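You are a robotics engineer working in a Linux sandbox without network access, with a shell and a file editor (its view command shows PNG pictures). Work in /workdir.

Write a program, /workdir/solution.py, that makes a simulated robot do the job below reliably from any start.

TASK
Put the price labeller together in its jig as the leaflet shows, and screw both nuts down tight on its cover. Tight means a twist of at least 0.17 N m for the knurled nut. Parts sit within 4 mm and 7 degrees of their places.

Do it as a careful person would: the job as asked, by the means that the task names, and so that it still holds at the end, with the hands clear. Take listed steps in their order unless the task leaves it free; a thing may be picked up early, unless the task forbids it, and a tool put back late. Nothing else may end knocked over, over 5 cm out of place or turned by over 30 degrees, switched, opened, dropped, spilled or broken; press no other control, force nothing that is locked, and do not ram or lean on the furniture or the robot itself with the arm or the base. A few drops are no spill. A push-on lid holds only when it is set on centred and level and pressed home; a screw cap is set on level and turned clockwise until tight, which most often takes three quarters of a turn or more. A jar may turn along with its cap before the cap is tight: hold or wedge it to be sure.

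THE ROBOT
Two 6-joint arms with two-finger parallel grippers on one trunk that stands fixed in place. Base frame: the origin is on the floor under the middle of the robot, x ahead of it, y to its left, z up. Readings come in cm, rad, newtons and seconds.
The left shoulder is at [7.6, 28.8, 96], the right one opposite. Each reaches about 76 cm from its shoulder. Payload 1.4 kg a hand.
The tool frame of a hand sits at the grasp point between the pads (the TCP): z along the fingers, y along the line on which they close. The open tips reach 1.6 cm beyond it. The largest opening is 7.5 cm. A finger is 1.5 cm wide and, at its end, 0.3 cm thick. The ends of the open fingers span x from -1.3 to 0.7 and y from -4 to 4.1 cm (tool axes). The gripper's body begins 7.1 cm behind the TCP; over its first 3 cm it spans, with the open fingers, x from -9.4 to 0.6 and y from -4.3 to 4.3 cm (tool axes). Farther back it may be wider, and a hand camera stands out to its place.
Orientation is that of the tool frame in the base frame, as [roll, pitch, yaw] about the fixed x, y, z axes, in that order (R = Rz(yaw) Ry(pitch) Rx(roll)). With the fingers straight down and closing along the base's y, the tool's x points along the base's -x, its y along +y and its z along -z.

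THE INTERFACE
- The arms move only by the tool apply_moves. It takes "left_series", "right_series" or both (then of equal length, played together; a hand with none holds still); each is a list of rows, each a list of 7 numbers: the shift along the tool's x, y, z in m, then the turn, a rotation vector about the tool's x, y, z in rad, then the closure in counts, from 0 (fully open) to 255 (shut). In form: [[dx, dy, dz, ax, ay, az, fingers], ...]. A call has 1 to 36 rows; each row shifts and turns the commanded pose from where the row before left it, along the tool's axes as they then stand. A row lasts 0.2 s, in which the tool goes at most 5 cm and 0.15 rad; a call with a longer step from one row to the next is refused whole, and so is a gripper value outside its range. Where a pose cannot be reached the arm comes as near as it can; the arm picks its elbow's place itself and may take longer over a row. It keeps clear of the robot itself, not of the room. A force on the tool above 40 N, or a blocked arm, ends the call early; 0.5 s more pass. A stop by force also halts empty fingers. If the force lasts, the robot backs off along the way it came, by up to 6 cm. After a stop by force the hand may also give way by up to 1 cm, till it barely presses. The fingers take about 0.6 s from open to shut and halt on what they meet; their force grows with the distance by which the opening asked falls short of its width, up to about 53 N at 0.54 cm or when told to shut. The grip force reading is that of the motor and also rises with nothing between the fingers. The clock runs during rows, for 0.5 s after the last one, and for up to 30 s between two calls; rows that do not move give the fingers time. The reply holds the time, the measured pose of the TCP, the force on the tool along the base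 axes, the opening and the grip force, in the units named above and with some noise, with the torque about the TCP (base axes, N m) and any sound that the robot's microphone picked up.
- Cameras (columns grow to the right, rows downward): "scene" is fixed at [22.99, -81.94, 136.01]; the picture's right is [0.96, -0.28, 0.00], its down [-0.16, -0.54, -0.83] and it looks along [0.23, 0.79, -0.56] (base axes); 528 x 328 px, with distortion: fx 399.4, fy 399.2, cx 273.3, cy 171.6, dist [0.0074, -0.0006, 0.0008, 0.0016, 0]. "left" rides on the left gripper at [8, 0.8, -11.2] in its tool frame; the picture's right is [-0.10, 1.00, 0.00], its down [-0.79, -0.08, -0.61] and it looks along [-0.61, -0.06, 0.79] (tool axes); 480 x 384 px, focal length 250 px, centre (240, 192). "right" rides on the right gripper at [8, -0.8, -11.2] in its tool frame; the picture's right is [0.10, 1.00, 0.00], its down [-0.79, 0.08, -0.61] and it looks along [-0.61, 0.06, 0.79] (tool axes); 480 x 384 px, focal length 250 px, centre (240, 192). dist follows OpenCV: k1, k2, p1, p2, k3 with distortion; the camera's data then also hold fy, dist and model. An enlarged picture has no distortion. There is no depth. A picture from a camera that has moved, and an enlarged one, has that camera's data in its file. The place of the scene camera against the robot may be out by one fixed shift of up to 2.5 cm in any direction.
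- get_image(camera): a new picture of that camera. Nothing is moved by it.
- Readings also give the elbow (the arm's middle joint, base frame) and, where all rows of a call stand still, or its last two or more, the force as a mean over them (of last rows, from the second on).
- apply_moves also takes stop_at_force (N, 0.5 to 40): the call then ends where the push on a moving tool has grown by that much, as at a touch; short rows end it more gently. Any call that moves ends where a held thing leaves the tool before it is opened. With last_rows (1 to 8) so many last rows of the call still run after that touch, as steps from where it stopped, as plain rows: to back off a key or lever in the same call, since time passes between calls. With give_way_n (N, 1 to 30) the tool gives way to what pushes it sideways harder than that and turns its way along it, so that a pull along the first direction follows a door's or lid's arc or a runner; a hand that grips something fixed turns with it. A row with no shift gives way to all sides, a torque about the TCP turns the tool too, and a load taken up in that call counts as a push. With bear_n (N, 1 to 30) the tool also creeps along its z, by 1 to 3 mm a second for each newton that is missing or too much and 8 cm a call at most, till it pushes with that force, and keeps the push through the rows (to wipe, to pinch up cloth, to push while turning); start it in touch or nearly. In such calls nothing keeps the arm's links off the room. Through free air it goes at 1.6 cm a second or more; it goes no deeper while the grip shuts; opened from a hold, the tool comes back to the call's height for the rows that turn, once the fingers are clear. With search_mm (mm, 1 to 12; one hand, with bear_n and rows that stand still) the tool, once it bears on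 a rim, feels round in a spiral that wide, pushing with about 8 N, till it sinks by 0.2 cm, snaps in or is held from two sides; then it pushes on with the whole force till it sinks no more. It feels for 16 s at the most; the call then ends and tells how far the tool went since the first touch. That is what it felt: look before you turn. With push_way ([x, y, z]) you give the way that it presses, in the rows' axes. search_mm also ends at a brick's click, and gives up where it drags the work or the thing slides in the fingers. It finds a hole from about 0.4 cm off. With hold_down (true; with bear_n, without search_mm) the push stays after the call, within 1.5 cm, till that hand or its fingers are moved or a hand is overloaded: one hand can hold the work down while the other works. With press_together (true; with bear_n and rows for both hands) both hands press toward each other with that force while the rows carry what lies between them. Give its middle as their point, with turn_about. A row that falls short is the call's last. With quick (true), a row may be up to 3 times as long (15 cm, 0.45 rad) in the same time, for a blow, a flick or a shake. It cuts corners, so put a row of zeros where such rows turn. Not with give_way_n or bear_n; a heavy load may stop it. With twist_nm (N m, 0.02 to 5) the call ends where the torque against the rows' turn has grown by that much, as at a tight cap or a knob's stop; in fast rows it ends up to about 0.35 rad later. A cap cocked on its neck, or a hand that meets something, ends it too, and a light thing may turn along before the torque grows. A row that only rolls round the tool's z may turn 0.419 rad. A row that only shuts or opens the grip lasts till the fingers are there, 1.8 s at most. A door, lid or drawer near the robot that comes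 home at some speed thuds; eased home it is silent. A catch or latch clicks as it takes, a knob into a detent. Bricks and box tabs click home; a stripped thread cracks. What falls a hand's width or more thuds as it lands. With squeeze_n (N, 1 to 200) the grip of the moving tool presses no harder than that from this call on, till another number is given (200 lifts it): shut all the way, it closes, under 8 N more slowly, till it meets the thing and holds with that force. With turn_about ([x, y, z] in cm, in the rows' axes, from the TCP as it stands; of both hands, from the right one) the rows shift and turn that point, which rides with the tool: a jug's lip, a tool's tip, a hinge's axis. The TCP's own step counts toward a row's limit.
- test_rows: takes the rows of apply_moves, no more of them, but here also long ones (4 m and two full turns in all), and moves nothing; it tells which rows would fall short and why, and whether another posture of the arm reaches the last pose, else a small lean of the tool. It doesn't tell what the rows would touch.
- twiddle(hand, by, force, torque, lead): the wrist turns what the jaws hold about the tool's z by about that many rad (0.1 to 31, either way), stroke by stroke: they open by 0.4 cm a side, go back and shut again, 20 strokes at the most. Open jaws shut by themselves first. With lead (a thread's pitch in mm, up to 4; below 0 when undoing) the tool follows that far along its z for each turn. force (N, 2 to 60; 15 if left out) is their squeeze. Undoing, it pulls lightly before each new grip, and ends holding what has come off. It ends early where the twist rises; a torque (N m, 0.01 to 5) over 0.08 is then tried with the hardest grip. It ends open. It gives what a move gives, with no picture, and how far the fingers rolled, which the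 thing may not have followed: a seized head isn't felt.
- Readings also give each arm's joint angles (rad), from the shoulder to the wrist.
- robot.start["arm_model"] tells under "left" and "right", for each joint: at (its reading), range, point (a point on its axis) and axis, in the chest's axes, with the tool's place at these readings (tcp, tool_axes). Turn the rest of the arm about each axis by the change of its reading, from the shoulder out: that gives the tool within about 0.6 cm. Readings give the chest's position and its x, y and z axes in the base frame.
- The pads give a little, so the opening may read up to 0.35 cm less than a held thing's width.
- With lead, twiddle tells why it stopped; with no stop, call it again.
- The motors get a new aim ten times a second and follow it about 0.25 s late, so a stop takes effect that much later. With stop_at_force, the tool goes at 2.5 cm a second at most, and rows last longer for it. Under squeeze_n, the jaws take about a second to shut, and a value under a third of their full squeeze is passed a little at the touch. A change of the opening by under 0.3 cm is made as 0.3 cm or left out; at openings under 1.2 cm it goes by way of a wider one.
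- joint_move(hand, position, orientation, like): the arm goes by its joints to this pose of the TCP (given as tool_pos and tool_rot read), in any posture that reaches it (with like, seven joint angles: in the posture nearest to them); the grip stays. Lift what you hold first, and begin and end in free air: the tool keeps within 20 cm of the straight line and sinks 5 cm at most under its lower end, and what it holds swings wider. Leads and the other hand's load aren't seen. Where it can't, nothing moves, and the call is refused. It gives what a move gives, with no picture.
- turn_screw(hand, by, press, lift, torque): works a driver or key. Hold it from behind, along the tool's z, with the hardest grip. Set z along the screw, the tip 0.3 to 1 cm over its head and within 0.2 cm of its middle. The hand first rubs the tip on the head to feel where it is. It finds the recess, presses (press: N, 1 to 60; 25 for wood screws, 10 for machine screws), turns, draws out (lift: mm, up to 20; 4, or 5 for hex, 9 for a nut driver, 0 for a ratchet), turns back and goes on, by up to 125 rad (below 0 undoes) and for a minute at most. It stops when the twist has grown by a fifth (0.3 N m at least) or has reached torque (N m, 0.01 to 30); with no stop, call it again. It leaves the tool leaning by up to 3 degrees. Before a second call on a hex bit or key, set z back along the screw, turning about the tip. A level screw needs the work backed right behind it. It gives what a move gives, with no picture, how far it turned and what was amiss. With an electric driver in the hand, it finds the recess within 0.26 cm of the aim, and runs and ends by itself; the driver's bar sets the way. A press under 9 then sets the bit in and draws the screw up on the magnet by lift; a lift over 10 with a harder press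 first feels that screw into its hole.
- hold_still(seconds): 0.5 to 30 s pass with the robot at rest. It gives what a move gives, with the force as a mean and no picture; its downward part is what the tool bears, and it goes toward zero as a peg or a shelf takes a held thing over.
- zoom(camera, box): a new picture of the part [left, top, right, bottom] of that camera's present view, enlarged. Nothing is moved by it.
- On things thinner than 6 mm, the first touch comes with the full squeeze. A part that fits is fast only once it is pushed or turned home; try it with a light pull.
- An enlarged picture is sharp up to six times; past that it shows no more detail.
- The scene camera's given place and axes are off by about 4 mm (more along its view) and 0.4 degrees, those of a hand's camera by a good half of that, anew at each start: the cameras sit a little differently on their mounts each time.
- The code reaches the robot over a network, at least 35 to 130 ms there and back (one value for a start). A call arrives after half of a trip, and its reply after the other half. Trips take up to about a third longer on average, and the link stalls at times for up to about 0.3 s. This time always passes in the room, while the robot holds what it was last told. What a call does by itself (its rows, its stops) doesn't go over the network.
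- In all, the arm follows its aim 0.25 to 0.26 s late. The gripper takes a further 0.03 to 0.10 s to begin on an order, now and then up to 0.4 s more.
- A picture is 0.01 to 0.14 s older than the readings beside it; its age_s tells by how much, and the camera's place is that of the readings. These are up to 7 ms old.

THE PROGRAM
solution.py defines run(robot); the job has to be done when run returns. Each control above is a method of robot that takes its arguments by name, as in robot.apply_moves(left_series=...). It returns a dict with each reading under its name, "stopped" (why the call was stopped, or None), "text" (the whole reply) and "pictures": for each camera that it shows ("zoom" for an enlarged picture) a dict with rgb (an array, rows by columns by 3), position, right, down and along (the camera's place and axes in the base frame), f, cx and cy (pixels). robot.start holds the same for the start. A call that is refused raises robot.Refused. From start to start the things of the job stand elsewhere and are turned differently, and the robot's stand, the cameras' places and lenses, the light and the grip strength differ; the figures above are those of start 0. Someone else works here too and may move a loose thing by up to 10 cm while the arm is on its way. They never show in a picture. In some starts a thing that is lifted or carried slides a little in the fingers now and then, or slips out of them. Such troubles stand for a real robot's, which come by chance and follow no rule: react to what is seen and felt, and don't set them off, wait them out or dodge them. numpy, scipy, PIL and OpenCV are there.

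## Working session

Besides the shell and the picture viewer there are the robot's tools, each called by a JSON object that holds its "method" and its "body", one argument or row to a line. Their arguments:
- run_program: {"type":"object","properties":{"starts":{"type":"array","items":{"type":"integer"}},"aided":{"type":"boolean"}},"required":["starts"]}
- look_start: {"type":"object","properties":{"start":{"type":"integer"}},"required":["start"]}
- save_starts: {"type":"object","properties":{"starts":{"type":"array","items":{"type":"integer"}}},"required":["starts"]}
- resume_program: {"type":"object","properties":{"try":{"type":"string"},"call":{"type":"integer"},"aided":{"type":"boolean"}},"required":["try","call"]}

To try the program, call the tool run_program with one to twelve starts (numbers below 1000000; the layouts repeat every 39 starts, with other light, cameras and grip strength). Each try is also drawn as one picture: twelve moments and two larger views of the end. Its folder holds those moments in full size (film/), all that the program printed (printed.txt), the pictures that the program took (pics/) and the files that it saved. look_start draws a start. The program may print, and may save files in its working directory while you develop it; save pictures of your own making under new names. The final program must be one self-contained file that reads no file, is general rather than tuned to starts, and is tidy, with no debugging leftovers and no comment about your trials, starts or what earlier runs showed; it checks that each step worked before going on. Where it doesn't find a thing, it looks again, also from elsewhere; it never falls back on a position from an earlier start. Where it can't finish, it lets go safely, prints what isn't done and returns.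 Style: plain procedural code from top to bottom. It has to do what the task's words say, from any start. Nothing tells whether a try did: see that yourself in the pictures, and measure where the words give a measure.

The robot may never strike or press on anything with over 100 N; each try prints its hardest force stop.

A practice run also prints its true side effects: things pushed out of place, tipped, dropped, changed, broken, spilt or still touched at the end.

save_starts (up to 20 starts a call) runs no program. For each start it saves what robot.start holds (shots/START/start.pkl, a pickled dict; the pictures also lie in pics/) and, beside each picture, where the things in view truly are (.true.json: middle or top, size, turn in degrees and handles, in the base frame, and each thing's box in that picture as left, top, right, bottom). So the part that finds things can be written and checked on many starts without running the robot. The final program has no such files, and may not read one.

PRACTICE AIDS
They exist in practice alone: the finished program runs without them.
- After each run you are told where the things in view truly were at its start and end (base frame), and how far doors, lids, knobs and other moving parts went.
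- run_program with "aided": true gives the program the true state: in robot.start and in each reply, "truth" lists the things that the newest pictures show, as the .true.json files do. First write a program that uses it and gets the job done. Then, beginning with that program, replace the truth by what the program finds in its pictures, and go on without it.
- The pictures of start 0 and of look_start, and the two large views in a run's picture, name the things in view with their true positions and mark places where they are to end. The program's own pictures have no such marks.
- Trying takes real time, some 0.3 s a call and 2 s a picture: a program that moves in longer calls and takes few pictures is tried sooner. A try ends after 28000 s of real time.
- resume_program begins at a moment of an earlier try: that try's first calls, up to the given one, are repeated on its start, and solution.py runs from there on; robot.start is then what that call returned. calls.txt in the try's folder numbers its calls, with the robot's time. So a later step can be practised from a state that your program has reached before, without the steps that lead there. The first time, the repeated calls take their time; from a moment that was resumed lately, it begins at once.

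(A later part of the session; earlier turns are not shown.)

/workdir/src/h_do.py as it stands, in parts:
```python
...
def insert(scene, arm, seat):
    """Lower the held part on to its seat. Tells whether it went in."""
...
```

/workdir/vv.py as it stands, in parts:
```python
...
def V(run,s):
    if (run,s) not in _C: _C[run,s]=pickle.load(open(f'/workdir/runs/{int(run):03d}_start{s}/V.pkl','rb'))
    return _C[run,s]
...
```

```bash
cd /workdir; cat src/g_plan.py src/h_do.py
```

```text
# ---------------------------------------------------------------- choosing how to take a part and where to bring it

# The block that the fingers take (its pose in the part and its half sizes), heights for the fingertips over its
# underside, the squeeze in N, and how high over its seat the part first meets what guides it.
HANDLING = {kind: dict(zip(("block", "half", "tips", "squeeze", "entry"), values)) for kind, values in {
    "print head": (flat(0, 0, 0.8), (1.77, 1.175, 0.77), (0.8, 0.4), 20, 0.64),
    "ink roller": (flat(0, 0, 1.0), (0.75, 0.75, 1.0), (0.6, 0.9, 1.2), 12, 2.16),
    "feed wheel": (flat(0, 0, 1.0), (1.28, 1.28, 1.0), (0.6, 0.9, 1.2), 20, 2.16),
    "lever": (flat(-0.33, -4.98, 0.98, -0.094), (0.55, 6.0, 0.97), (0.5, 0.95), 30, 2.16),
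    "spring": (flat(0, 0, 0.6), (0.6, 2.0, 0.6), (0.2,), 15, 0.78),
    "label roll": (flat(0, 0, 1.09), (2.8, 2.8, 1.09), (0.7, 1.1, 1.5), 15, 1.98),
    "cover": (flat(1.62, 1.69, 1.87), (2.5, 2.5, 0.63), (0.22,), 45, 2.2),
    "nut": (flat(0, 0, 0.6), (1.18, 1.18, 0.6), (0.28,), 20, 0.25)}.items()}
CARRY_HEIGHT = TABLE + 9.3


def tip_pose(pitch, tip):
    """The tool's pose with its fingers astride the origin and ending so high over it."""
    rotation = hand_turn(0, pitch)
    near, far = rotation @ (0.7, 0, 1.6), rotation @ (-0.45, 0, 1.6)
    return frame((-near[0] - np.clip(0.57 - 0.65 * pitch, 0, 0.9), 0, tip - min(near[2], far[2])), rotation)


def grasps(kind, pose):
    """Ways to hold the part from above as it lies: the tool's pose in the part's frame, the width held, a cost."""
    block, half = HANDLING[kind]["block"], HANDLING[kind]["half"]
    axes, found = np.eye(3), []
    for k, up in [(k, sign * axes[k]) for k in range(3) for sign in (1, -1)]:
        if (pose @ block)[2, :3] @ up < 0.6 or half[k] > 3:
            continue
        standing = up[2] > 0
        closing = [sign * axes[j] for j in range(3) for sign in (1, -1) if j != k and half[j] < 3]
        if kind in ROUND or kind == "cover":
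            closing = [axes[1]] if standing else [axes[1], -axes[1]]
        for across in closing:
            hold = block @ frame(-half[k] * up, np.c_[np.cross(across, up), across, up])
            for rank, tip in enumerate(HANDLING[kind]["tips"] if standing else (half[k] - 0.45, half[k] - 0.28)):
                found += [{"pose": hold @ tip_pose(pitch, tip), "width": 2 * abs(across @ half), "standing": standing,
                           "cost": 0.12 * rank} for pitch in np.radians(np.arange(-28, 60, 7))]
    return found


@functools.lru_cache(maxsize=None)
def symmetries(kind):
    """Moves of a part in its own frame that leave it as it was."""
    if kind in ROUND:
        return [flat(0, 0, 0, yaw) for yaw in np.radians(np.arange(0, 360, 10))]
    if kind == "spring":
        return [spun(kind, (0, roll, 0)) @ flat(0, 0, 0, yaw) for roll in (0, 0.2, -0.2, 0.4, -0.4) for yaw in (0, np.pi)]
    return [np.eye(4)]


def on_boss(grasp):
    """The cover's round boss can be held from any side."""
    boss = HANDLING["cover"]["block"]
    return [dict(grasp, pose=boss @ flat(0, 0, 0, yaw) @ inverse(boss) @ grasp["pose"])
            for yaw in np.radians(np.arange(0, 360, 10))]


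def lifted(pose):
    return shifted(pose, max(2.5, CARRY_HEIGHT - pose[2, 3]) * UP)


def strain(arm, pose):
    """How awkward a pose is for the arm, with the way up from it; infinite where it is out of reach."""
    if pose[2, 2] > -0.25 or not reachable(arm, pose, 0.06) or not reachable(arm, lifted(pose), 0.03):
        return np.inf
    angles = angles_for(arm, pose)
    return (0.7 * abs(np.arcsin(pose[2, 0]) + 0.12) + abs(pose[2, 1]) + 0.1 * abs(angles[5]) + 0.2 * abs(angles[4])
            + 1.2 * max(0.0, 1.05 - angles[2]) + 2 * max(0.0, 0.2 - slack(arm, angles)))


def way_in(pose):
    """The steepest direction in which a part slides between the fingers."""
    return unit(UP - pose[2, 1] * pose[:3, 1])


def crowding(things, pose, opening):
    """How tight it is for the hand at and over this pose; infinite where it would touch something."""
    hand = hand_shape(round(opening, 1))
    gap = room(things, hand, pose)
    for rise in (1.2, 3.5, 7.0):
        if gap > 0.09:
            gap = min(gap, room(things, hand, shifted(pose, rise * way_in(pose))))
    return 2.5 * max(0.0, 0.45 - gap) if gap > 0.09 else np.inf


def best_hold(arm, things, poses, grasp, margins, limit=np.inf):
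    """Of the part's poses, the one at which this grasp costs least: (cost, pose, opening of the fingers)."""
    best = (limit, None, None)
    costs = [strain(arm, pose @ grasp["pose"]) for pose in poses]
    for k in np.argsort(costs):
        for rank, margin in enumerate(margins):
            if costs[k] + 0.5 * rank < best[0]:
                cost = costs[k] + 0.5 * rank + crowding(things, poses[k] @ grasp["pose"], grasp["width"] + margin)
                if cost < best[0]:
                    best = (cost, poses[k], grasp["width"] + margin)
    return best if best[1] is not None else (np.inf, None, None)


def alike_poses(kind, pose):
    return [pose @ symmetry for symmetry in symmetries(kind)] if abs(pose[2, 2]) > 0.6 else [pose]


def holds_at(scene, part, pose, picking):
    """Every way for either arm to hold the part at this pose, the cheapest first."""
    kind = part["kind"]
    things = scene["things"] if picking else others(scene["things"], part)
    choices = grasps(kind, pose)
    if kind == "cover":
        choices = [turned for grasp in choices for turned in on_boss(grasp)]
    found = []
    for arm in scene["arms"]:
        for grasp in choices:
            cost, at, opening = best_hold(arm, things, alike_poses(kind, pose), grasp, (1.2, 0.7) if picking else (0.6,))
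            if at is not None:
                if kind == "spring" and not picking:
                    cost += 4 * max(0.0, -np.arcsin(grasp["pose"][2, 0]) - 0.3)
                found.append({"arm": arm, "grasp": grasp, "pose": at,
                              "opening": opening, "cost": cost + grasp["cost"]})
    return sorted(found, key=lambda hold: hold["cost"])


def set_down_turns(kind, pose):
    """Orientations in which to put a part down so that it comes to lie better: (cost, as held, as it settles)."""
    if lean(pose) < 0.9:
        return [(0.0, np.eye(3), np.eye(3))]
    axes = [unit(np.cross(pose[:3, 2], UP))]
    if lean(pose) > 2.2:
        axes = [sign * pose[:3, k] for k in (0, 1) for sign in (1, -1)]
    turns = []
    for axis in axes:
        whole = lean(pose) if lean(pose) < 2.2 else lean(pose) - np.pi / 2
        turns += [(2 * short, turn(axis * (whole - short)) @ pose[:3, :3], turn(axis * whole) @ pose[:3, :3])
                  for short in (0.0, 0.15, 0.28, 0.4)]
    return turns


def laid(things, kind, spot, rotation, gap):
    """The pose in which a part turned this way hangs so far over the spot."""
    pose = frame(rotation=rotation)
    lowest = carry(pose, SHAPES[kind]["points"])[:, 2].min()
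    return shifted(pose, np.r_[spot[:2] - middle_of(kind, pose)[:2], support(things, spot) + gap - lowest])


def free_spots(scene, part, arms, count):
    """Places with room for the part that suit these arms, some way apart."""
    things, size = others(scene["things"], part), min(size_of(part["kind"]), 4.0)
    spots = [carry(scene["jig"], (x, y, 0)) for x in np.arange(-20, 14, 2.0) for y in np.arange(-38, 39, 2.0)]
    spots.sort(key=lambda spot: sum(abs(np.linalg.norm((spot - arm["base"])[:2]) - 38) for arm in arms)
               + 0.1 * np.linalg.norm(spot - part["pose"][:3, 3]))
    pad, chosen = box_shape(-size - 1, size + 1, -size - 1, size + 1, 0, 0.6), []
    for spot in spots:
        level = {support(things, corner) for corner in around(spot, size + 1)}
        if (len(level) == 1 and spot[0] > 25 and all(np.linalg.norm(spot - other) > 5 for other in chosen)
                and room(things, pad, flat(*spot[:2], level.pop() + 0.3)) > 0.2):
            chosen.append(spot)
            if len(chosen) == count:
                break
    return chosen


def varied(holds, count):
    """The cheapest holds, with no two of them nearly the same."""
    chosen = []
    for hold in holds:
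        if len(chosen) < count and all(
                np.linalg.norm(difference(hold["grasp"]["pose"], other["grasp"]["pose"])[3:]) > 0.2 for other in chosen):
            chosen.append(hold)
    return chosen


def plan_halfway(scene, part, picks, places):
    """The best way to put the part down where it can be taken better."""
    kind, things = part["kind"], others(scene["things"], part)
    best = {"cost": np.inf}
    lying = lean(part["pose"]) > 0.9
    for first in scene["arms"]:
        takes = varied([hold for hold in picks if hold["arm"] is first], 24 if lying else 6)
        for second in scene["arms"]:
            gives = varied([hold for hold in places if hold["arm"] is second], 5)
            for spot in free_spots(scene, part, (first, second), 5) if takes and (gives or not places) else []:
                for yaw in np.radians([0] if kind in ROUND and not lying else np.arange(0, 360, 20)):
                    for extra, held, settled in set_down_turns(kind, part["pose"]):
                        spin = turn(yaw * UP)
                        down, rest = laid(things, kind, spot, spin @ held, 0.1), laid(things, kind, spot, spin @ settled, 0)
                        best = cheaper_halfway(best, part, things, (down, rest, extra), takes, gives)
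    return best


def cheaper_halfway(best, part, things, stop, takes, gives):
    """The plan by way of this stop if it beats the best one so far, else that one."""
    kind, (down, rest, extra) = part["kind"], stop
    least = gives[0]["cost"] if gives else 0.0
    if takes[0]["cost"] + extra + least >= best["cost"] or room(things, part["shape"], shifted(rest, 0.7 * UP)) < 0.6:
        return best
    downs = alike_poses(kind, down) if lean(part["pose"]) < 0.9 else [shifted(down, k * UP) for k in (0, 0.5, 1)]
    first = (best["cost"] - extra - least, None, None)
    for take in takes:
        cost, at, _ = best_hold(take["arm"], things, downs, take["grasp"], (0.8,), first[0] - take["cost"])
        first = (cost + take["cost"], take, at) if at is not None else first
    if first[1] is None:
        return best
    second = 4.0
    for give in gives if lean(rest) < 0.9 else []:
        second = min(second, give["cost"] + best_hold(give["arm"], things, alike_poses(kind, upright(kind, rest)),
                                                      give["grasp"], (1.2,), second - give["cost"])[0])
    cost = first[0] + extra + second
    return dict(first[1], cost=cost, goal=first[2], seats=False) if cost < best["cost"] else best


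def plan(scene, part):
    """The best way to bring the part to its seat, or nearer to that. None if it cannot be taken."""
    picks = holds_at(scene, part, part["pose"], True)
    places = holds_at(scene, part, scene["jig"] @ part["seat"], False)
    best = {"cost": np.inf}
    for pick in picks:
        for place in places:
            same = pick["arm"] is place["arm"] and np.allclose(pick["grasp"]["pose"], place["grasp"]["pose"])
            if same and pick["cost"] + place["cost"] < best["cost"]:
                best = dict(pick, cost=pick["cost"] + place["cost"], goal=place["pose"], seats=True)
    if best["cost"] > 3.0 + 0.8 * part["stops"]:
        halfway = plan_halfway(scene, part, picks, places)
        best = halfway if halfway["cost"] + 0.3 + part["stops"] < best["cost"] else best
    return best if best["cost"] < np.inf else None

# ---------------------------------------------------------------- taking, carrying and placing

def sight_part(scene, arm, part, pose, spread, reach, axes=np.eye(3), pivot=None):
    """The part's pose from one new picture, or None if it does not show near the given one."""
    kind, blockers = part["kind"], blockers_of(scene, part)
    pivot = middle_of(kind, pose) if pivot is None else pivot
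    view = look(arm, carry(pose, part["shape"]["points"]), 10 + 12 * reach)
    for wider in (1, 2.5):
        seen, score = fit_part(kind, pose, [view], wider * np.array(spread), wider * reach, blockers, axes, pivot)
        if kind == "spring":
            start = pose if arm["load"] is part else seen
            seen, score = fit_coils(start, view, wider * np.minimum(spread, 0.15), blockers, axes, pivot)
        if score > 0.55:
            return seen
    return None


def sight_load(scene, arm):
    """See how the part lies between the fingers. Tells whether it shows there."""
    pose, part = tool(arm), arm["load"]
    tilt = min(0.08, 0.4 / size_of(part["kind"]))
    spin = tilt if part["kind"] == "cover" else 0.015
    seen = sight_part(scene, arm, part, pose @ arm["held"], [0.15, 0.05, 0.15, spin, tilt, spin], 0.45, pose[:3, :3],
                      carry(pose, (0.1, 0, 1.2)))
    if seen is not None:
        arm["held"] = inverse(pose) @ seen
    return seen is not None


def holding(arm):
    return arm["load"] is not None and arm["width"] > 0.5


def rise(arm):
    """Go up to the height of travel, first the way in which things slide out of the fingers."""
    if arm["goal"][2, 3] < CARRY_HEIGHT - 0.5:
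        top = lifted(arm["goal"])
        if abs(arm["goal"][2, 1]) > 0.1:
            move(arm, shifted(arm["goal"], 2 * way_in(arm["goal"])))
        move(arm, top)


def pick(scene, part, way):
    """Take the part as planned. Tells whether the fingers hold it."""
    arm, grasp, kind = take_turn(scene, way["arm"]), way["grasp"], part["kind"]
    goal = way["pose"] @ grasp["pose"]
    over = (part["points"][:, 2].max() + 0.9 - carry(goal, (0.1, 0, 1.6))[2]) * way_in(goal)
    set_fingers(arm, way["opening"])
    if swing(arm, lifted(goal)) or approach(arm, shifted(goal, over)):
        return False
    tilt = min(0.03, 0.15 / size_of(kind))
    seen = sight_part(scene, arm, part, part["pose"], [0.25, 0.25, 0.12, tilt, tilt, 2 * tilt], 0.6)
    if seen is None or np.any(np.array(unlike(kind, seen, part["pose"])) > (0.9, 0.2)):
        return False
    goal = seen @ inverse(part["pose"]) @ goal
    if approach(arm, shifted(goal, over)) or not settle(arm, goal, 0.13, 4) and missed(arm, goal) > 0.3:
        return False
    off = (inverse(tool(arm)) @ goal)[:3, 3] * (1, 0, 1)
    set_fingers(arm, 0, HANDLING[kind]["squeeze"])
    part["handled"] = True
    if abs(arm["width"] + 0.1 - grasp["width"]) > 0.4:
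        set_fingers(arm, way["opening"])
        return False
    arm.update(load=part, held=frame(off) @ inverse(grasp["pose"]))
    note(scene, part, None)
    move(arm, lifted(arm["goal"]))
    return holding(arm)


def missed(arm, goal):
    return np.linalg.norm(tool(arm)[:3, 3] - goal[:3, 3])


def let_go(scene, arm, margin):
    """Open the fingers just clear of the part."""
    part = arm["load"]
    note(scene, part, upright(part["kind"], tool(arm) @ arm["held"]))
    arm["load"] = None
    set_fingers(arm, min(7.5, arm["width"] + 0.1 + margin))


def height_over(arm, goal):
    """How far the held part is above this pose of it."""
    kind = arm["load"]["kind"]
    return middle_of(kind, tool(arm) @ arm["held"])[2] - middle_of(kind, goal)[2]


def sight_seat(scene, arm, seat):
    """The seat as the arm reckons it in its present posture."""
    load = placed(arm["load"]["shape"]["solids"], tool(arm) @ arm["held"])
    return sight_jig(scene, arm, load) @ inverse(scene["jig"]) @ seat


def hover(scene, arm, seat, height):
    """Bring the held part exactly over its seat, by sight. Gives the seat as the arm reckons it here, or None."""
    goal = seat
    for extra in (0.5, 0.0, 0.0):
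        aimed = goal @ inverse(arm["held"])
        if approach(arm, shifted(aimed, (height + extra) * UP)) or not holding(arm) or not sight_load(scene, arm):
            return None
        if seat_for_load(scene, arm, [seat]) is None:
            return None
        goal = sight_seat(scene, arm, seat)
        if not extra and np.linalg.norm((goal @ inverse(arm["held"]) - aimed)[:3, 3]) < 0.08:
            break
    return None if approach(arm, shifted(goal @ inverse(arm["held"]), height * UP)) else goal


def seat_for_load(scene, arm, seats):
    """The best of these poses for the part as it now lies in the fingers, or None if the hand has no room there."""
    grasp = {"pose": inverse(arm["held"]), "width": arm["width"]}
    seat = best_hold(arm, scene["things"], [shifted(seat, 0.3 * UP) for seat in seats], grasp, (0.4,))[1]
    return None if seat is None else shifted(seat, -0.3 * UP)


def feel_round(arm, reach):
    """Keep pressing and rub the held part round in a widening spiral, so that it drops in where it can."""
    pose, share = arm["goal"], np.linspace(0, 1, 30)
    offsets = np.minimum(1.6 * share, 5 - 5 * share).clip(0, 1)[:, None] * np.c_[np.cos(19 * share), np.sin(19 * share), 0 * share]
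    return play(arm, [angles_for(arm, shifted(pose, offset * reach)) + arm["trail"] for offset in offsets])


def insert(scene, arm, seat):
    """Lower the held part on to its seat. Tells whether it went in."""
    kind = arm["load"]["kind"]
    entry = HANDLING[kind]["entry"]
    for _ in range(4):
        goal = hover(scene, arm, seat, entry + 0.45)
        if goal is None:
            return False
        aimed = goal @ inverse(arm["held"])
        for height in (entry - 0.8, -0.3) if entry > 1 else (-0.3,):
            stopped = move(arm, shifted(aimed, height * UP), 0.5)
            if not stopped and (height_over(arm, goal) > max(height, 0) + 0.36 or kind == "spring"):
                stopped = feel_round(arm, np.array([0.3, 0.7, 0]) if kind == "spring" else 0.5)
            if stopped or height_over(arm, goal) > max(height, 0) + 0.42:
                break
        else:
            return holding(arm)
        move(arm, shifted(aimed, (entry + 1.2) * UP))
    return False


def rolled(pose, centre, angle):
    """The pose turned clockwise about the upright line through the centre."""
    return nudged(pose, np.r_[0, 0, 0, -angle * UP], centre)


def stroke(arm, start, centre, first, last, **options):
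    """Swing the hand about the upright line through the centre, between two clockwise angles from the start."""
    *via, goal = [rolled(start, centre, angle) for angle in np.linspace(first, last, 2 + int(abs(last - first) / 0.2))[1:]]
    return move(arm, goal, 2.0, via, **options)


def first_turn(scene, arm, centre):
    """Turn the held nut as far as the hand has room for."""
    start, angle = shifted(arm["goal"], 0.2 * UP), 0.0
    while angle < 2:
        pose = rolled(start, centre, angle + 0.1)
        if not reachable(arm, pose, 0.06) or room(scene["things"], hand_shape(3.2), shifted(pose, 0.25 * UP)) < 0.15:
            break
        angle += 0.1
    stroke(arm, start, centre, 0, angle)


def start_nut(scene, arm, seat):
    """Set the held nut on the thread of its stud, and give it a first turn. Tells whether the thread took it."""
    slid = 0
    for attempt in range(7):
        goal = hover(scene, arm, seat, 0.7)
        if goal is None:
            return False
        aimed = goal @ inverse(arm["held"])
        if not move(arm, shifted(aimed, -0.45 * UP), 0.5) and not feel_round(arm, 0.6) and sight_load(scene, arm):
            goal = sight_seat(scene, arm, seat)
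            off = (tool(arm) @ arm["held"] - goal)[:3, 3]
            if np.hypot(*off[:2]) < 0.2 and -0.24 < off[2] < 0.11:
                first_turn(scene, arm, goal[:3, 3])
                return holding(arm)
            slid += off[2] < -0.24
        move(arm, shifted(aimed, 1.5 * UP))
        if slid == 2:
            # A nut that slides down over the thread is upside down.
            arm["held"] = arm["held"] @ spun("nut", (np.pi, 0, 0))
            return False
    return False


def set_down(arm, aimed):
    """Lower the held part to this pose of the tool."""
    rise(arm)
    if not swing(arm, lifted(aimed)) and not approach(arm, shifted(aimed, 1.0 * UP)):
        move(arm, aimed, 0.5)


def is_seated(scene, part):
    if not part["found"]:
        return False
    kind, seat = part["kind"], scene["jig"] @ part["seat"]
    off = middle_of(kind, part["pose"]) - middle_of(kind, seat)
    return np.hypot(np.hypot(*off[:2]), max(off[2], 0)) < 0.3 and off[2] > -1 and unlike(kind, part["pose"], seat)[1] < 0.09


def locate(scene, part, pose):
    """Find the part again, at this pose if it is there."""
    return examine(scene, part, pose) or search(scene, part, middle_of(part["kind"], pose))


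def bring(scene, part):
    """One go at the part: take it, and put it on its seat or down where it can be taken better."""
    way = plan(scene, part)
    if way is None:
        return
    arm = way["arm"]
    if pick(scene, part, way):
        back, seen = shifted(way["pose"] @ way["grasp"]["pose"], 0.1 * UP), sight_load(scene, arm)
        if not way["seats"]:
            part["stops"] += 1
            set_down(arm, way["goal"] @ inverse(arm["held"]) if seen else back)
        else:
            seat = seat_for_load(scene, arm, alike_poses(part["kind"], way["goal"])) if seen else None
            fit = start_nut if part["kind"] == "nut" else insert
            if seat is None or swing(arm, lifted(seat @ inverse(arm["held"]))) or not fit(scene, arm, seat):
                if holding(arm):
                    set_down(arm, back)
    if arm["load"] is not None:
        let_go(scene, arm, 0.6)
    rise(arm)


def assemble(scene, part):
    """Work on the part until it is seen on its seat."""
    for _ in range(8):
        if not part["found"] and not search(scene, part, scene["jig"][:3, 3]):
            return False
        if is_seated(scene, part):
            break
        bring(scene, part)
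        locate(scene, part, part["pose"])
    part["done"] = is_seated(scene, part)
    return part["done"]
```

```bash
cd /workdir; cat src/i_nuts.py src/y_scene.py src/z_run.py; cat dev_full.py harness.py lib.py sub.py vv.py
```

```text
# ---------------------------------------------------------------- screwing the nuts down

NUT_OPENING, TIGHT = 3.6, 0.32


def nut_height(nut):
    """How far the nut still is from the cover."""
    return nut["pose"][2, 3] - TABLE - NUT_DOWN


def plan_strokes(scene, nut):
    """The arm, its first pose and the angle for the longest strokes on the nut; None if no hand has room there."""
    centre, things = np.r_[nut["pose"][:2, 3], TABLE + NUT_DOWN], others(scene["things"], nut)
    best = (0.0, None)
    for arm in scene["arms"]:
        for pitch in np.radians(np.arange(10, 55, 5)):
            poses = [flat(*centre, bearing(arm, centre) + yaw) @ tip_pose(pitch, 0.38) for yaw in np.linspace(1.2, -1.2, 25)]
            free, count = ndimage.label([reachable(arm, pose, 0.1) and reachable(arm, shifted(pose, 4 * UP), 0.05)
                                         and room(things, hand_shape(NUT_OPENING), pose) > 0.2 for pose in poses])
            for run in [np.flatnonzero(free == label + 1) for label in range(count)]:
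                span = 0.1 * (len(run) - 1)
                if span > 0.55 and span + 2 - 1.5 * pitch > best[0]:
                    best = (span + 2 - 1.5 * pitch, (arm, poses[run[0]], span))
    return best[1]


def straddle(scene, arm, nut, start, span):
    """Bring the open fingers round the nut, halfway through a stroke. Gives the stroke's first pose and its centre."""
    centre = nut["pose"][:3, 3]
    start = shifted(start, max(0.0, nut_height(nut)) * UP)
    goal = rolled(start, centre, span / 2)
    set_fingers(take_turn(scene, arm), NUT_OPENING)
    if swing(arm, lifted(goal)) or approach(arm, shifted(goal, 1.7 * UP)):
        return None
    seen = sight_part(scene, arm, nut, nut["pose"], [0.2, 0.2, 0.1, 0.005, 0.005, 0.005], 0.45)
    if seen is None:
        return None
    shift = seen[:3, 3] - centre
    if approach(arm, shifted(goal, shift + 1.7 * UP)):
        return None
    settle(arm, shifted(goal, shift), 0.1, 4)
    return (shifted(start, shift), centre + shift) if missed(arm, arm["goal"]) < 0.25 and arm["in_step"] else None


def grip_nut(arm, squeeze):
    set_fingers(arm, 0, squeeze)
    return abs(arm["width"] - 2.28) < 0.25


def feel_twist(arm, start, centre, span, friction):
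    """Make a stroke in steps, till the nut is tight. Gives the angle reached and the twists beyond friction."""
    at, twists = 0.0, [0.0]
    while at < span and np.mean(twists[-2:]) < TIGHT:
        step = 0.3 if twists[-1] < 0.13 else 0.07 if twists[-1] < TIGHT else 0.01
        if stroke(arm, start, centre, at, min(span, at + step), rest=3) or arm["width"] < 2:
            break
        at = min(span, at + step)
        twists.append(arm["torque"][2] - friction)
    return at, twists


def screw(arm, start, centre, span, height):
    """Turn the nut stroke by stroke, following it down. Tells whether it bore a twist well over the one asked."""
    if stroke(arm, start, centre, span / 2, 0):
        return False
    at, twists = feel_twist(arm, start, centre, span, 0.0)
    friction, sink = np.median(twists[1:] or [0.0]), span * LEAD / (2 * np.pi)
    for left in np.arange(height, -2.5 * LEAD, -sink):
        pose = shifted(start, (max(left, 0.0) - height) * UP)
        if not arm["in_step"] or stroke(arm, pose, centre, at, 0):
            return False
        arm["trail"] = arm["trail"] + 0.5 * (angles_for(arm, pose) - arm["angles"])
        if left > 2.5 * LEAD:
            at = span
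            turned = grip_nut(arm, 30) and not stroke(arm, pose, centre, 0, span, twist_nm=0.2)
        else:
            turned = grip_nut(arm, 200)
            at, twists = feel_twist(arm, pose, centre, span, friction) if turned else (0.0, [0.0])
            if np.mean(twists[-2:]) >= TIGHT:
                stroke(arm, pose, centre, at, at - 0.15)
                return True
        if not turned:
            return False
        set_fingers(arm, NUT_OPENING)
    return False


def tighten(scene, nut):
    """Screw the nut down. Tells whether it took the twist and is seen on the cover."""
    for _ in range(5):
        way = plan_strokes(scene, nut) if assemble(scene, nut) else None
        if way is None:
            return False
        arm, start, span = way
        stance = straddle(scene, arm, nut, start, span)
        tight = stance is not None and screw(arm, *stance, span, max(0.0, nut_height(nut)))
        set_fingers(arm, NUT_OPENING)
        rise(arm)
        if locate(scene, nut, flat(*nut["pose"][:2, 3], TABLE + NUT_DOWN)) and tight and nut_height(nut) < 0.25:
            return True
    return False

# ---------------------------------------------------------------- the job

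SEATS = (("print head", flat(*POCKET, FLOOR - 0.02)), ("ink roller", flat(*ROLLER_PIN, FLOOR)),
         ("feed wheel", flat(*WHEEL_PIN, FLOOR)), ("lever", flat(*LEVER_PIN, FLOOR)), ("spring", flat(*CRADLE, 2.65)),
         ("label roll", flat(*HUB, FLOOR)), ("cover", flat(0, 0, RIM)), ("nut", flat(*STUDS[0], THREAD_START)),
         ("nut", flat(*STUDS[1], THREAD_START)))


def new_scene(robot):
    things = [new_thing("shelf", box_shape(0, 17, -46, 46, 83, 89.3), np.eye(4), 0.3)]
    parts = [{"kind": kind, "shape": SHAPES[kind], "berth": 0.0, "seat": seat, "found": False, "handled": False,
              "done": False, "stops": 0} for kind, seat in SEATS]
    return {"things": things, "arms": [new_arm(robot, name, things) for name in HANDS], "parts": parts, "guesses": []}


def furnish(scene, jig):
    """Enter the case, and keep the hands off the leaflet behind it and the goods on both sides of the table."""
    scene.update(jig=jig, case=new_thing("case", CASE, jig), leaflet=new_thing("leaflet", LEAFLET, jig @ flat(15, 0, 0), 0.6))
    scene["things"][1:] = [scene["case"], scene["leaflet"], new_thing("goods", box_shape(8, 40, 50, 80, 0, 21), jig, 0.5),
                           new_thing("goods", box_shape(6, 40, -80, -45, 0, 9), jig, 0.5)]


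def get_bearings(scene):
    """Find the jig, and learn from it how each arm's readings err."""
    for arm in scene["arms"]:
        park(arm)
    for arm in scene["arms"]:
        own = find_jig(take_turn(scene, arm))
        if own is None:
            return False
        anchored = "jig" in scene
        furnish(scene, scene.get("jig", own))
        jig = learn_errors(arm, scene["jig"], anchored)
        if jig is None:
            return False
        furnish(scene, jig)
        park(arm)
        sight_fingers(arm)
    return True


def share_studs(scene):
    """Give each nut the stud on its own side."""
    first, second = scene["parts"][-2:]
    if first["found"] and second["found"] and first["pose"][1, 3] < second["pose"][1, 3]:
        first["seat"], second["seat"] = second["seat"], first["seat"]
import sys; sys.path.insert(0,'/workdir')
from harness import *
def body(robot):
    sc=lib.new_scene(robot); lib.get_bearings(sc); lib.find_furniture(sc); lib.survey(sc)
    lib.share_studs(sc)
    for p in sc['parts']:
        if not (lib.tighten if p['kind']=='nut' else lib.assemble)(sc,p): print('failed',p['kind']);break
    for a in sc['arms']: lib.park(a)
def run(robot): go(robot,body)
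"""dev wrapper: logs what the program does (log.txt), keeps the views (V.pkl), and the scene at checkpoints"""
import lib,os,pickle,time,traceback,numpy as np
from lib import *
G=vars(lib);S={'calls':0,'views':[],'scene':None,'truth':None,'t':0}
def log(*a):
    with open('log.txt','a') as f: print(f"[{S['calls']}]",*a,file=f)
def r(x,k=10): return '('+','.join(f'{v:.1f}' for v in np.ravel(x)*k)+')'
class Proxy:
    def __init__(s,rb): s.rb=rb;s.start=rb.start;s.Refused=rb.Refused
    def __getattr__(s,n):
        def call(**k):
            if S['calls']>S.get('cap',1100): raise RuntimeError('call cap')
            x=getattr(s.rb,n)(**k);S['calls']+=1;S['last']=x;S['t']=x.get('time_s',S['t'])
            if x.get('truth'): S['truth']=x['truth']
            if x.get('stopped'): log('STOPPED',n,x['stopped'])
            if 'ound' in x['text'] or 'heard' in x['text']: log('TEXT',[l for l in x['text'].split('\n') if 'ound' in l or 'heard' in l])
            return x
        return call
def wrap(name,after,before=None):
    f=G[name]
    def g(*a,**k):
        b=before(*a,**k) if before else None
        x=f(*a,**k);after(x,b,*a,**k);return x
    G[name]=g
def short(p): return p['kind'].split()[-1]
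def injig(kind,pose):
    q=inverse(S['scene']['jig'])@pose;return f"{r(middle_of(kind,q),1)} y{np.degrees(heading(q)):.0f} T{np.degrees(lean(q)):.0f}"
def a_look(v,b,arm,*a,**k): S['views'].append(dict(call=S['calls'],view={k:x for k,x in v.items() if k in('rgb','pose','f','centre','blockers')},tool=tool(arm),hand=arm['name'],width=arm['width'],truth=S['truth'],fits=[]))
wrap('look',a_look)
def a_fp(x,b,kind,pose,views,*a,**k):
    S['score']=x[1]
    if len(views)==1 and S['views'] and views[0]['rgb'] is S['views'][-1]['view']['rgb']: S['views'][-1]['fits']=[(kind,x[0],x[1],pose)]
wrap('fit_part',a_fp)
wrap('fit_shape',lambda x,b,*a,**k:S.update(fs=x[1:]))
wrap('identify',lambda x,b,kind,*a,**k:log('  identify',kind,f'{x[0]:.2f}',injig(kind,x[1]) if x[1] is not None else ''))
def a_plan(x,b,scene,part):
    if x is None: return log('PLAN',short(part),'none')
    T=x['pose']@x['grasp']['pose'];U=x['goal']@x['grasp']['pose']
    log('PLAN',short(part),x['arm']['name'],f"cost {x['cost']:.1f} pitch {np.degrees(-np.arcsin(T[2,0])):.0f} open {x['opening']:.1f}",'seat' if x['seats'] else 'via '+injig(part['kind'],x['goal']),'q',r(angles_for(x['arm'],T),1),r(angles_for(x['arm'],U),1))
wrap('plan',a_plan)
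wrap('approach',lambda x,b,arm,goal:log('    approach',r(tool(arm)[:3,3]-goal[:3,3]),'rot',r(difference(tool(arm),goal)[3:],1000)))
wrap('move',lambda x,b,arm,goal,*a,**k:len(a)>1 or log('    move',f'z{goal[2,3]-TABLE:.1f}',r(tool(arm)[:3,3]-goal[:3,3]),'F',r(arm['force'],1),f"w{arm['width']:.2f}"))
def a_sp(x,b,scene,arm,part,pose,spread,reach,axes=np.eye(3),*a):
    k=part['kind']
    log('   sight',short(part),f"{S['score']:.2f}",'NONE' if x is None else r(axes.T@(middle_of(k,x)-middle_of(k,pose)))+' deg'+r(axes.T@difference(x,pose)[3:],57.3))
wrap('sight_part',a_sp)
def a_sj(x,b,scene,arm,*a):
    p=tool(arm)[:3,3];log('   jig',f"{S['fs'][0]:.2f} n{S['fs'][1]}",r(carry(x@inverse(scene['jig']),p)-p),'mrad'+r(difference(x,scene['jig'])[3:],1000))
    S['views'][-1]['fits']=[('case',x,S['fs'][0],scene['jig'])]
wrap('sight_jig',a_sj)
wrap('pick',lambda x,b,scene,part,way:log('  pick',short(part),x,f"w {way['arm']['width']:.2f}/{way['grasp']['width']:.2f}"))
wrap('feel_round',lambda x,b,arm,*a:log('    feel',r(tool(arm)[:3,3]-arm['goal'][:3,3])))
wrap('insert',lambda x,b,*a:log('  insert',x))
wrap('start_nut',lambda x,b,*a:log('  start_nut',x))
wrap('sight_seat',lambda x,b,scene,arm,seat:log('   off',r((tool(arm)@arm['held']-x)[:3,3])))
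wrap('search',lambda x,b,scene,part,*a:log('  SEARCH',short(part),x))
def nut_truth(): return [(x['centre'],x['yaw'],x['tilt']) for x in S['truth'] or [] if 'nut' in x['name']]
wrap('stroke',lambda x,b,arm,start,centre,first,last,**k:'rest' in k or log('    stroke',f'{first:.2f}>{last:.2f} tq {arm["torque"][2]:.2f}',r(tool(arm)[:3,3]-arm['goal'][:3,3]),f"w{arm['width']:.2f}",x or ''))
wrap('plan_strokes',lambda x,b,*a:log('STROKES',x and (x[0]['name'],f'pitch {np.degrees(-np.arcsin(x[1][2,0])):.0f} span {x[2]:.1f}'),nut_truth()))
wrap('screw',lambda x,b,*a:log('  SCREW',x))
wrap('feel_twist',lambda x,b,arm,*a:log('   twist',f'{x[0]:.2f}',r(x[1][1:],100),r(tool(arm)[:3,3]-arm['goal'][:3,3]),f"w{arm['width']:.2f}"))
wrap('tighten',lambda x,b,*a:log('TIGHT' if x else 'NOT TIGHT',nut_truth()))
def snapshot(scene,tag):
    rb=scene['arms'][0]['robot']
    for a in scene['arms']: a['robot']=None
    pickle.dump(scene,open(f'scene_{tag}.pkl','wb'))
    for a in scene['arms']: a['robot']=rb
    log('SNAP',tag)
def a_as(x,b,scene,part):
    log('DONE' if x else 'FAILED',short(part),r(middle_of(part['kind'],part['pose'])-middle_of(part['kind'],scene['jig']@part['seat'])) if 'pose' in part else '',f"t={S['t']:.0f}");snapshot(scene,[p is part for p in scene['parts']].index(True)+1)
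wrap('assemble',a_as)
wrap('new_scene',lambda x,*a:S.update(scene=x))
wrap('survey',lambda x,b,scene:snapshot(scene,0))
def restore(robot,path):
    sc=pickle.load(open(path,'rb'));S['scene']=sc
    for a in sc['arms']: a['robot']=robot
    for p,(k,seat) in zip(sc['parts'],SEATS): p['shape']=SHAPES[k];p['seat']=seat;p.setdefault('run down',False);p.setdefault('done',lib.is_seated(sc,p))
    return sc
def go(robot,body):
    try: body(Proxy(robot))
    except Exception: log(traceback.format_exc());print(traceback.format_exc())
    pickle.dump(S['views'],open('V.pkl','wb'))
import glob,pickle,os,sys
for _f in sorted(glob.glob('/workdir/src/*.py')): exec(compile(open(_f).read(),_f,'exec'))
from dev import show,rectify
np.set_printoptions(precision=3,suppress=True,linewidth=170)
def overlay(view,items,s=2,col=(0,255,0)):
    im=cv2.resize(view['rgb'],None,fx=s,fy=s,interpolation=cv2.INTER_CUBIC)
    for shape,pose in items:
        _,P,_=visible_edges(shape,pose,view,[])
        for u in project(view,carry(pose,P)): cv2.circle(im,(int((u[0]*s-.5)*16),int((u[1]*s-.5)*16)),int(16*max(.6,s*.6)),col,-1,cv2.LINE_AA,4)
    return im
def slim(v): return {k:x for k,x in v.items() if k!='smooth'}
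def fat(v): return dict(v,smooth=cv2.GaussianBlur(v['rgb'].astype(np.float32),(0,0),0.7))
def sub(f,a,b):
    f=f if '.' in f else [g for g in __import__('glob').glob(f'/workdir/src/{f}*.py')][0]
    s=open(f).read();assert s.count(a)==1,(f,a,s.count(a));open(f,'w').write(s.replace(a,b))
"""vv.py [-s scale] [-n] run:start:call ... -> /tmp/a.png"""
from lib import *
from PIL import Image
_C={}
def V(run,s):
    if (run,s) not in _C: _C[run,s]=pickle.load(open(f'/workdir/runs/{int(run):03d}_start{s}/V.pkl','rb'))
    return _C[run,s]
def getv(run,s,c):
    e=min(V(run,s),key=lambda e:abs(e['call']-c));v=fat(e['view']);rgb=v['rgb']
    vv,u=np.mgrid[4:rgb.shape[0]:8,4:rgb.shape[1]:8];rays=np.c_[(np.c_[u.ravel(),vv.ravel()]-v['centre'])/v['f'],np.ones(u.size)]
    cov=hidden(carry(v['pose'],25*rays),v['pose'][:3,3],v['blockers'],grow=.25);v['free']=cv2.resize((~cov).reshape(u.shape).astype(np.float32),rgb.shape[1::-1])
    return e,v
if __name__=='__main__':
    A=sys.argv[1:];sc=.7;no=False;ims=[]
    if A[0]=='-s': sc=float(A[1]);A=A[2:]
    if A[0]=='-n': no=True;A=A[1:]
    for a in A:
        run,s,cs=a.split(':')
        for c in cs.split(','):
            e,v=getv(run,s,int(c))
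            im=overlay(v,[] if no else [(CASE if f[0]=='case' else SHAPES[f[0]],f[1]) for f in e['fits']],sc)
            im=cv2.resize(im,(int(480*sc),int(384*sc)));cv2.putText(im,f"{s}:{e['call']}",(3,14),0,.5,(255,255,0),1);ims.append(im)
    n=min(len(ims),int(1400/480/sc));ims+=[ims[0]*0]*(-len(ims)%n)
    Image.fromarray(np.vstack([np.hstack(ims[i:i+n]) for i in range(0,len(ims),n)])).save('/tmp/a.png')
```

```bash
cd /workdir; cp -r src /tmp/src_022; awk '/DONE cover/{f=1} f{print; n++} n>48{exit}' runs/020_start2/log.txt | cut -c1-170; ls runs/020_start2 | head -30; cat t30.py | head -40
```

```text
[407] DONE cover (0.1,0.7,0.7) t=699
[407] SNAP 7
[407] PLAN nut right cost 1.3 pitch 42 open 3.6 seat q (0.3,0.5,2.5,-0.5,-0.1,-0.1) (0.5,1.0,1.1,0.3,0.0,0.0)
[410]     approach (-3.7,-0.3,-1.0) rot (-4.5,4.2,2.4)
[411]    sight nut 0.99 (0.4,1.1,0.6) deg(0.0,0.3,-0.0)
[412]     approach (-0.5,0.7,0.2) rot (1.1,-3.5,-1.9)
[413]     approach (-0.1,0.3,-0.3) rot (-1.1,0.9,0.7)
[415]     move z9.3 (-0.3,0.5,1.8) F (3.3,0.8,-0.6) w2.23
[415]   pick nut True w 2.23/2.36
[416]    sight nut 0.99 (-0.3,0.0,-0.2) deg(0.0,-0.1,-0.0)
[418]     approach (-4.4,-0.3,-3.1) rot (-5.7,3.1,-1.3)
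[419]    sight nut 1.00 (-0.1,0.0,0.2) deg(0.0,-0.1,-0.0)
[420]    jig 0.73 n145 (-1.5,2.7,-0.2) mrad(-1.2,2.2,-0.2)
[420]    off (-2.7,-3.0,9.1)
[421]     approach (-0.8,1.1,-0.2) rot (3.4,3.3,3.3)
[422]    sight nut 1.00 (-0.1,0.0,0.1) deg(0.0,-0.0,-0.0)
[423]    jig 0.72 n129 (-1.2,2.7,0.2) mrad(-1.6,1.5,0.5)
[423]    off (-1.1,1.3,6.3)
[424]     approach (-0.2,-0.0,0.2) rot (-0.1,2.2,2.1)
[425]     move z6.4 (-0.2,0.1,3.8) F (5.0,2.7,2.3) w2.23
[426]     feel (1.1,-2.1,3.6)
[427]    sight nut 1.00 (-0.1,-0.0,0.1) deg(-0.2,0.2,0.1)
[428]    jig 0.68 n122 (0.3,1.0,0.4) mrad(0.3,1.7,-0.3)
[428]    off (-0.3,-0.4,-1.1)
[429]     stroke 0.00>0.70 tq 0.07 (-0.0,-2.3,1.9) w2.23 
[429]   start_nut True
[431]     move z9.3 (-0.5,-0.6,2.3) F (-2.7,-3.5,-0.9) w2.92
[436]    jig 0.74 n188 (0.5,-2.0,-0.6) mrad(-1.9,1.7,0.9)
[439]    jig 0.69 n596 (0.8,0.3,-0.1) mrad(2.5,-1.2,-1.5)
[439]   identify nut 0.96 (3.7,10.7,5.5) y103 T1
[439] DONE nut (0.3,1.4,-0.7) t=756
[439] SNAP 8
[439] STROKES ('left', 'pitch 50 span 2.0') [([63.8, -31.8, 75.4], 24.0, 0), ([59.7, 1.6, 79.6], 98.0, 0)]
[442]     approach (-0.3,0.8,-1.0) rot (1.5,1.2,6.9)
[443]    sight nut 1.00 (-0.9,-1.0,-0.6) deg(-0.0,0.0,0.0)
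[444]     approach (0.5,0.7,0.7) rot (-2.1,1.0,-2.2)
[445]     approach (-0.8,0.3,-2.1) rot (-1.5,4.0,-1.7)
[446]     approach (-0.4,0.3,-0.7) rot (1.6,4.4,-0.6)
[447]     stroke 1.00>0.00 tq -0.06 (-0.4,-0.9,0.6) w3.61 
[454]    twist 2.00 (0.0,3.0,5.0,3.0,7.0,3.0,7.0) (-1.1,-0.2,-1.1) w3.61
[455]     stroke 2.00>0.00 tq -0.03 (0.0,-1.7,0.4) w3.61 
[457]     stroke 0.00>2.00 tq 0.04 (0.6,1.2,-0.8) w2.21 
[459]     stroke 2.00>0.00 tq -0.02 (-0.4,-0.6,1.0) w3.61 
[461]     stroke 0.00>2.00 tq 0.04 (1.4,0.3,-0.5) w2.21 
[463]     stroke 2.00>0.00 tq -0.05 (-0.5,-0.7,-0.1) w3.61 
[465]     stroke 0.00>2.00 tq 0.00 (0.9,1.0,-1.5) w2.21 
[467]     stroke 2.00>0.00 tq -0.02 (-0.3,-1.3,0.5) w3.61 
[469]     stroke 0.00>2.00 tq 0.03 (0.3,1.1,-1.6) w2.21 
[471]     stroke 2.00>0.00 tq -0.04 (-0.5,0.1,-0.1) w3.61 
V.pkl
calls.txt
film
film.png
log.txt
pics
printed.txt
scene_0.pkl
scene_1.pkl
scene_2.pkl
scene_3.pkl
scene_4.pkl
scene_5.pkl
scene_6.pkl
scene_7.pkl
scene_8.pkl
scene_9.pkl
solution.py
from vv import *
sc=pickle.load(open('runs/014_start3/scene_7.pkl','rb'))
cover=sc['parts'][6];jig=sc['jig']
print(difference(cover['pose'],jig@cover['seat']))
def joined(shape,other,pose):
    return dict(shape,points=np.vstack([shape['points'],carry(pose,other['points'])]),tangents=np.vstack([shape['tangents'],other['tangents']@pose[:3,:3].T]),
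      solids=shape['solids']+placed(other['solids'],pose),barrels=shape['barrels']+[(*carry(pose,(x,y,0))[:2],r,lo+pose[2,3],hi+pose[2,3]) for x,y,r,lo,hi in other['barrels']])
ims=[]
for name,rel in (('nom',cover['seat']),('seen',inverse(jig)@cover['pose'])):
  C=joined(CASE,SHAPES['cover'],rel)
  for cw,cz in ((13,12),(16,15),(52,51),(55,54)):
    e,v=getv(18,3,cw);ez,vz=getv(18,3,cz)
    nut=ez['fits'][0][1]
    pose,score,n=fit_shape(C,jig,[v],np.repeat([.15,.004],3),.4,e['tool'][:3,3],placed(SHAPES['nut']['solids'],nut))
    p=carry(jig,(*STUDS[0],5));print(name,cw,f'{score:.2f} {n}',(carry(pose,(*STUDS[0],5))-p).round(3),difference(pose,jig)[3:].round(4))
    if name=='seen':
      for vv in (v,vz): ims.append(cv2.resize(overlay(vv,[(C,pose)],.72),(345,276)))
Image.fromarray(np.vstack([np.hstack(ims[:4]),np.hstack(ims[4:])])).save('/tmp/a.png')
```

```bash
cd /workdir; sed -n '423,434p' runs/020_start2/calls.txt | cut -c1-260; cat solution.py; python3 - <<'E'
from vv import *
for e in V(20,2):
    if 419<=e['call']<=443:
        print(e['call'],[(t['name'][:8],t['centre'],t.get('yaw'),t.get('tilt')) for t in e['truth'] if any(k in t['name'] for k in('roller','wheel','lever','cover','case','spring')) and 'board' not in t['name']])
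print(V(20,2)[-1]['truth'][3])
E
```

```text
423 724.5 s zoom
424 726.2 s apply_moves
425 728.2 s apply_moves
426 735.0 s apply_moves
427 735.1 s zoom
428 735.1 s zoom
429 737.8 s apply_moves
430 740.0 s apply_moves
431 741.7 s apply_moves
432 746.3 s apply_moves
433 747.9 s apply_moves
434 752.2 s apply_moves
import sys; sys.path.insert(0,'/workdir')
from harness import *
def tr(arm,tag,goal):
    arm['robot'].get_image(camera=arm['name'])
    log('TRUTH',tag,' '.join(f"{x['name'].split()[-1][:2]}{x['centre']}{x['yaw']:.0f}/{x['tilt']}" for x in S['truth'] or [] if any(k in x['name'] for k in('roller','wheel','labeller case'))),'F',r(arm['force'],1),'off',r((tool(arm)@arm['held']-goal)[:3,3]))
def body(robot):
    sc=restore(robot,'/workdir/runs/020_start2/scene_7.pkl')
    sc['parts'][6]['done']=True
    lib.share_studs(sc)
    def test(scene,arm,seat):
        for k in range(18):
            goal=lib.hover(scene,arm,seat,.7)
            if goal is None: break
            d=(.0,.15,.22)[k%3];a=k*2.4
            aimed=shifted(goal@inverse(arm['held']),d*np.array([np.cos(a),np.sin(a),0]))
            lib.move(arm,shifted(aimed,-.45*UP),.5);tr(arm,f'press {d}',goal)
            lib.feel_round(arm,.6);tr(arm,'  spiral',goal)
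            lib.move(arm,shifted(aimed,.5*UP),.5);tr(arm,'  pull',goal)
            if lib.height_over(arm,goal)<.15:
                st=shifted(aimed,.2*UP);lib.stroke(arm,st,goal[:3,3],0,-.4);tr(arm,'  back',goal)
                lib.move(arm,shifted(arm['goal'],.5*UP),.5);tr(arm,'  pull2',goal)
                if lib.height_over(arm,goal)<.2: break
            lib.move(arm,shifted(aimed,1.3*UP))
        return True
    lib.start_nut=test
    lib.bring(sc,sc['parts'][7])
def run(robot): go(robot,body)
419 [('feed whe', [53.4, -3.7, 76.7], 132.0, 0), ('ink roll', [53.5, 0.3, 76.7], -136.0, 0), ('return s', [57.6, -14.4, 77.3], -90.0, 15), ('squeeze ', [52.4, -13.7, 76.7], -90.0, 0), ('labeller', [56.2, -8.9, 78.4], -90.0, 0), ('labeller', [56.2, -8.9, 77.3], -90.0, 0)]
420 [('feed whe', [53.4, -3.7, 76.7], 132.0, 0), ('ink roll', [53.5, 0.3, 76.7], -136.0, 0), ('return s', [57.6, -14.4, 77.3], -90.0, 15), ('squeeze ', [52.4, -13.7, 76.7], -90.0, 0), ('labeller', [56.2, -8.9, 78.4], -90.0, 0), ('labeller', [56.2, -8.9, 77.3], -90.0, 0)]
422 [('feed whe', [53.4, -3.7, 76.7], 132.0, 0), ('ink roll', [53.5, 0.3, 76.7], -136.0, 0), ('return s', [57.6, -14.4, 77.3], -90.0, 15), ('squeeze ', [52.4, -13.7, 76.7], -90.0, 0), ('labeller', [56.2, -8.9, 78.4], -90.0, 0), ('labeller', [56.2, -8.9, 77.3], -90.0, 0)]
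423 [('feed whe', [53.4, -3.7, 76.7], 132.0, 0), ('ink roll', [53.5, 0.3, 76.7], -136.0, 0), ('return s', [57.6, -14.4, 77.3], -90.0, 15), ('squeeze ', [52.4, -13.7, 76.7], -90.0, 0), ('labeller', [56.2, -8.9, 78.4], -90.0, 0), ('labeller', [56.2, -8.9, 77.3], -90.0, 0)]
427 [('feed whe', [53.4, -3.6, 76.7], 133.0, 0), ('ink roll', [53.1, 0.5, 76.7], -110.0, 1), ('return s', [57.5, -14.4, 77.3], -90.0, 2), ('squeeze ', [52.4, -13.7, 76.7], -90.0, 0), ('labeller', [56.2, -8.8, 78.4], -90.0, 0), ('labeller', [56.2, -8.9, 77.3], -90.0, 0)]
428 [('feed whe', [53.4, -3.6, 76.7], 133.0, 0), ('ink roll', [53.1, 0.5, 76.7], -109.0, 1), ('return s', [57.5, -14.4, 77.3], -90.0, 2), ('squeeze ', [52.4, -13.7, 76.7], -90.0, 0), ('labeller', [56.2, -8.8, 78.4], -90.0, 0), ('labeller', [56.2, -8.9, 77.3], -90.0, 0)]
435 [('feed whe', [53.4, -3.6, 76.7], 133.0, 0), ('ink roll', [52.9, -0.9, 76.7], -159.0, 0), ('return s', [57.5, -14.4, 77.3], -90.0, 1), ('squeeze ', [52.4, -13.7, 76.7], -90.0, 0), ('labeller', [56.2, -9.0, 78.4], -90.0, 0), ('labeller', [56.2, -8.9, 77.3], -90.0, 0)]
436 [('feed whe', [53.4, -3.6, 76.7], 133.0, 0), ('ink roll', [52.9, -0.9, 76.7], -159.0, 0), ('return s', [57.5, -14.4, 77.3], -90.0, 1), ('squeeze ', [52.4, -13.7, 76.7], -90.0, 0), ('labeller', [56.2, -9.0, 78.4], -90.0, 0), ('labeller', [56.2, -8.9, 77.3], -90.0, 0)]
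438 [('feed whe', [53.4, -3.6, 76.7], 133.0, 0), ('ink roll', [52.9, -0.9, 76.7], -159.0, 0), ('return s', [57.5, -14.4, 77.3], -90.0, 1), ('squeeze ', [52.4, -13.7, 76.7], -90.0, 0), ('labeller', [56.2, -9.0, 78.4], -90.0, 0), ('labeller', [56.2, -8.9, 77.3], -90.0, 0)]
439 [('feed whe', [53.4, -3.6, 76.7], 133.0, 0), ('ink roll', [52.9, -0.9, 76.7], -159.0, 0), ('return s', [57.5, -14.4, 77.3], -90.0, 1), ('squeeze ', [52.4, -13.7, 76.7], -90.0, 0), ('labeller', [56.2, -9.0, 78.4], -90.0, 0), ('labeller', [56.2, -8.9, 77.3], -90.0, 0)]
443 [('feed whe', [53.4, -3.6, 76.7], 133.0, 0), ('ink roll', [52.9, -0.9, 76.7], -159.0, 0), ('return s', [57.5, -14.4, 77.3], -90.0, 1), ('squeeze ', [52.4, -13.7, 76.7], -90.0, 0), ('labeller', [56.2, -9.0, 78.4], -90.0, 0), ('labeller', [56.2, -8.9, 77.3], -90.0, 0)]
{'name': 'print head', 'centre': [57.3, -1.3, 76.8], 'size': [2.4, 3.6, 2.2], 'yaw': -90.0, 'tilt': 0, 'foot_top_z': [75.7, 77.9]}
```

```bash
cd /workdir; cat > solution.py <<'E'
import sys; sys.path.insert(0,'/workdir')
def show(robot,tag):
    x=robot.get_image(camera='right')
    print(tag,[(t['name'][:6],t['centre'],t.get('yaw'),t.get('tilt')) for t in x['truth'] if any(k in t['name'] for k in('roller','wheel','spring','nut')) and 'board' not in t['name']])
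def run(robot):
    show(robot,'now')
    robot.hold_still(seconds=7)
    show(robot,'still')
E
```

```text
(no output)
```

{"method": "resume_program", "body": {
  "try": "020_start2",
  "call": 425,
  "aided": true
}}

```text
start 2: the program ran to its end; ended at 736 s after 3 calls; force stops 0; side effects: gun nut1 is still touched; picture: runs/023_start2/film.png
truly, at the start (base frame, cm): label roll middle [56.4, 26.5, 75.9], turned -105.0 degrees; feed wheel middle [72.3, 20.9, 75.0], turned 132.0 degrees; ink roller middle [65.7, 28.5, 75.8], turned -102.0 degrees; print head middle [49.4, 18.2, 75.9], turned -1.0 degrees; return spring middle [45.2, -2.3, 74.6], turned 135.0 degrees; squeeze lever middle [39.7, 20.4, 75.8], turned 97.0 degrees; labeller cover middle [48.1, -34.8, 76.1], turned 166.0 degrees; knurled nut middle [63.8, -31.8, 75.4], turned 24.0 degrees; knurled nut middle [42.5, -21.6, 74.6], turned 114.0 degrees; labeller jig middle [56.0, -9.0, 75.2], turned -90.0 degrees; labeller case middle [56.2, -8.9, 77.3], turned -90.0 degrees; bleach ticket middle [58.6, 52.2, 77.1], turned -90.0 degrees; labeller parts board middle [50.3, 21.5, 75.2], turned -94.0 degrees; cover board middle [51.3, -38.2, 74.8], turned -86.0 degrees; bathroom cleaner ticket middle [58.6, 61.8, 77.1], turned -90.0 degrees; toilet cleaner ticket middle [63.4, 52.2, 77.1], turned -90.0 degrees
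truly, at the end (base frame, cm): labeller cover middle [56.2, -8.8, 78.4], turned -90.0 degrees; knurled nut middle [63.8, -31.8, 75.4], turned 24.0 degrees; knurled nut middle [59.6, 1.6, 79.6], turned 138.0 degrees; labeller case middle [56.2, -8.9, 77.3], turned -90.0 degrees; labeller jig middle [56.0, -9.0, 75.2], turned -90.0 degrees; labeller parts board middle [50.3, 21.5, 75.2], turned -94.0 degrees; labeller leaflet middle [84.2, -10.0, 87.3], turned -97.0 degrees; bleach ticket middle [58.6, 52.2, 77.1], turned -90.0 degrees; cover board middle [51.3, -38.2, 74.8], turned -86.0 degrees; bathroom cleaner ticket middle [58.6, 61.8, 77.1], turned -90.0 degrees; toilet cleaner ticket middle [63.4, 52.2, 77.1], turned -90.0 degrees
now [('knurle', [63.8, -31.8, 75.4], 24.0, 0), ('knurle', [59.6, 1.6, 79.6], 138.0, 0)]
still [('knurle', [63.8, -31.8, 75.4], 24.0, 0), ('knurle', [59.6, 1.6, 79.6], 138.0, 0)]
```

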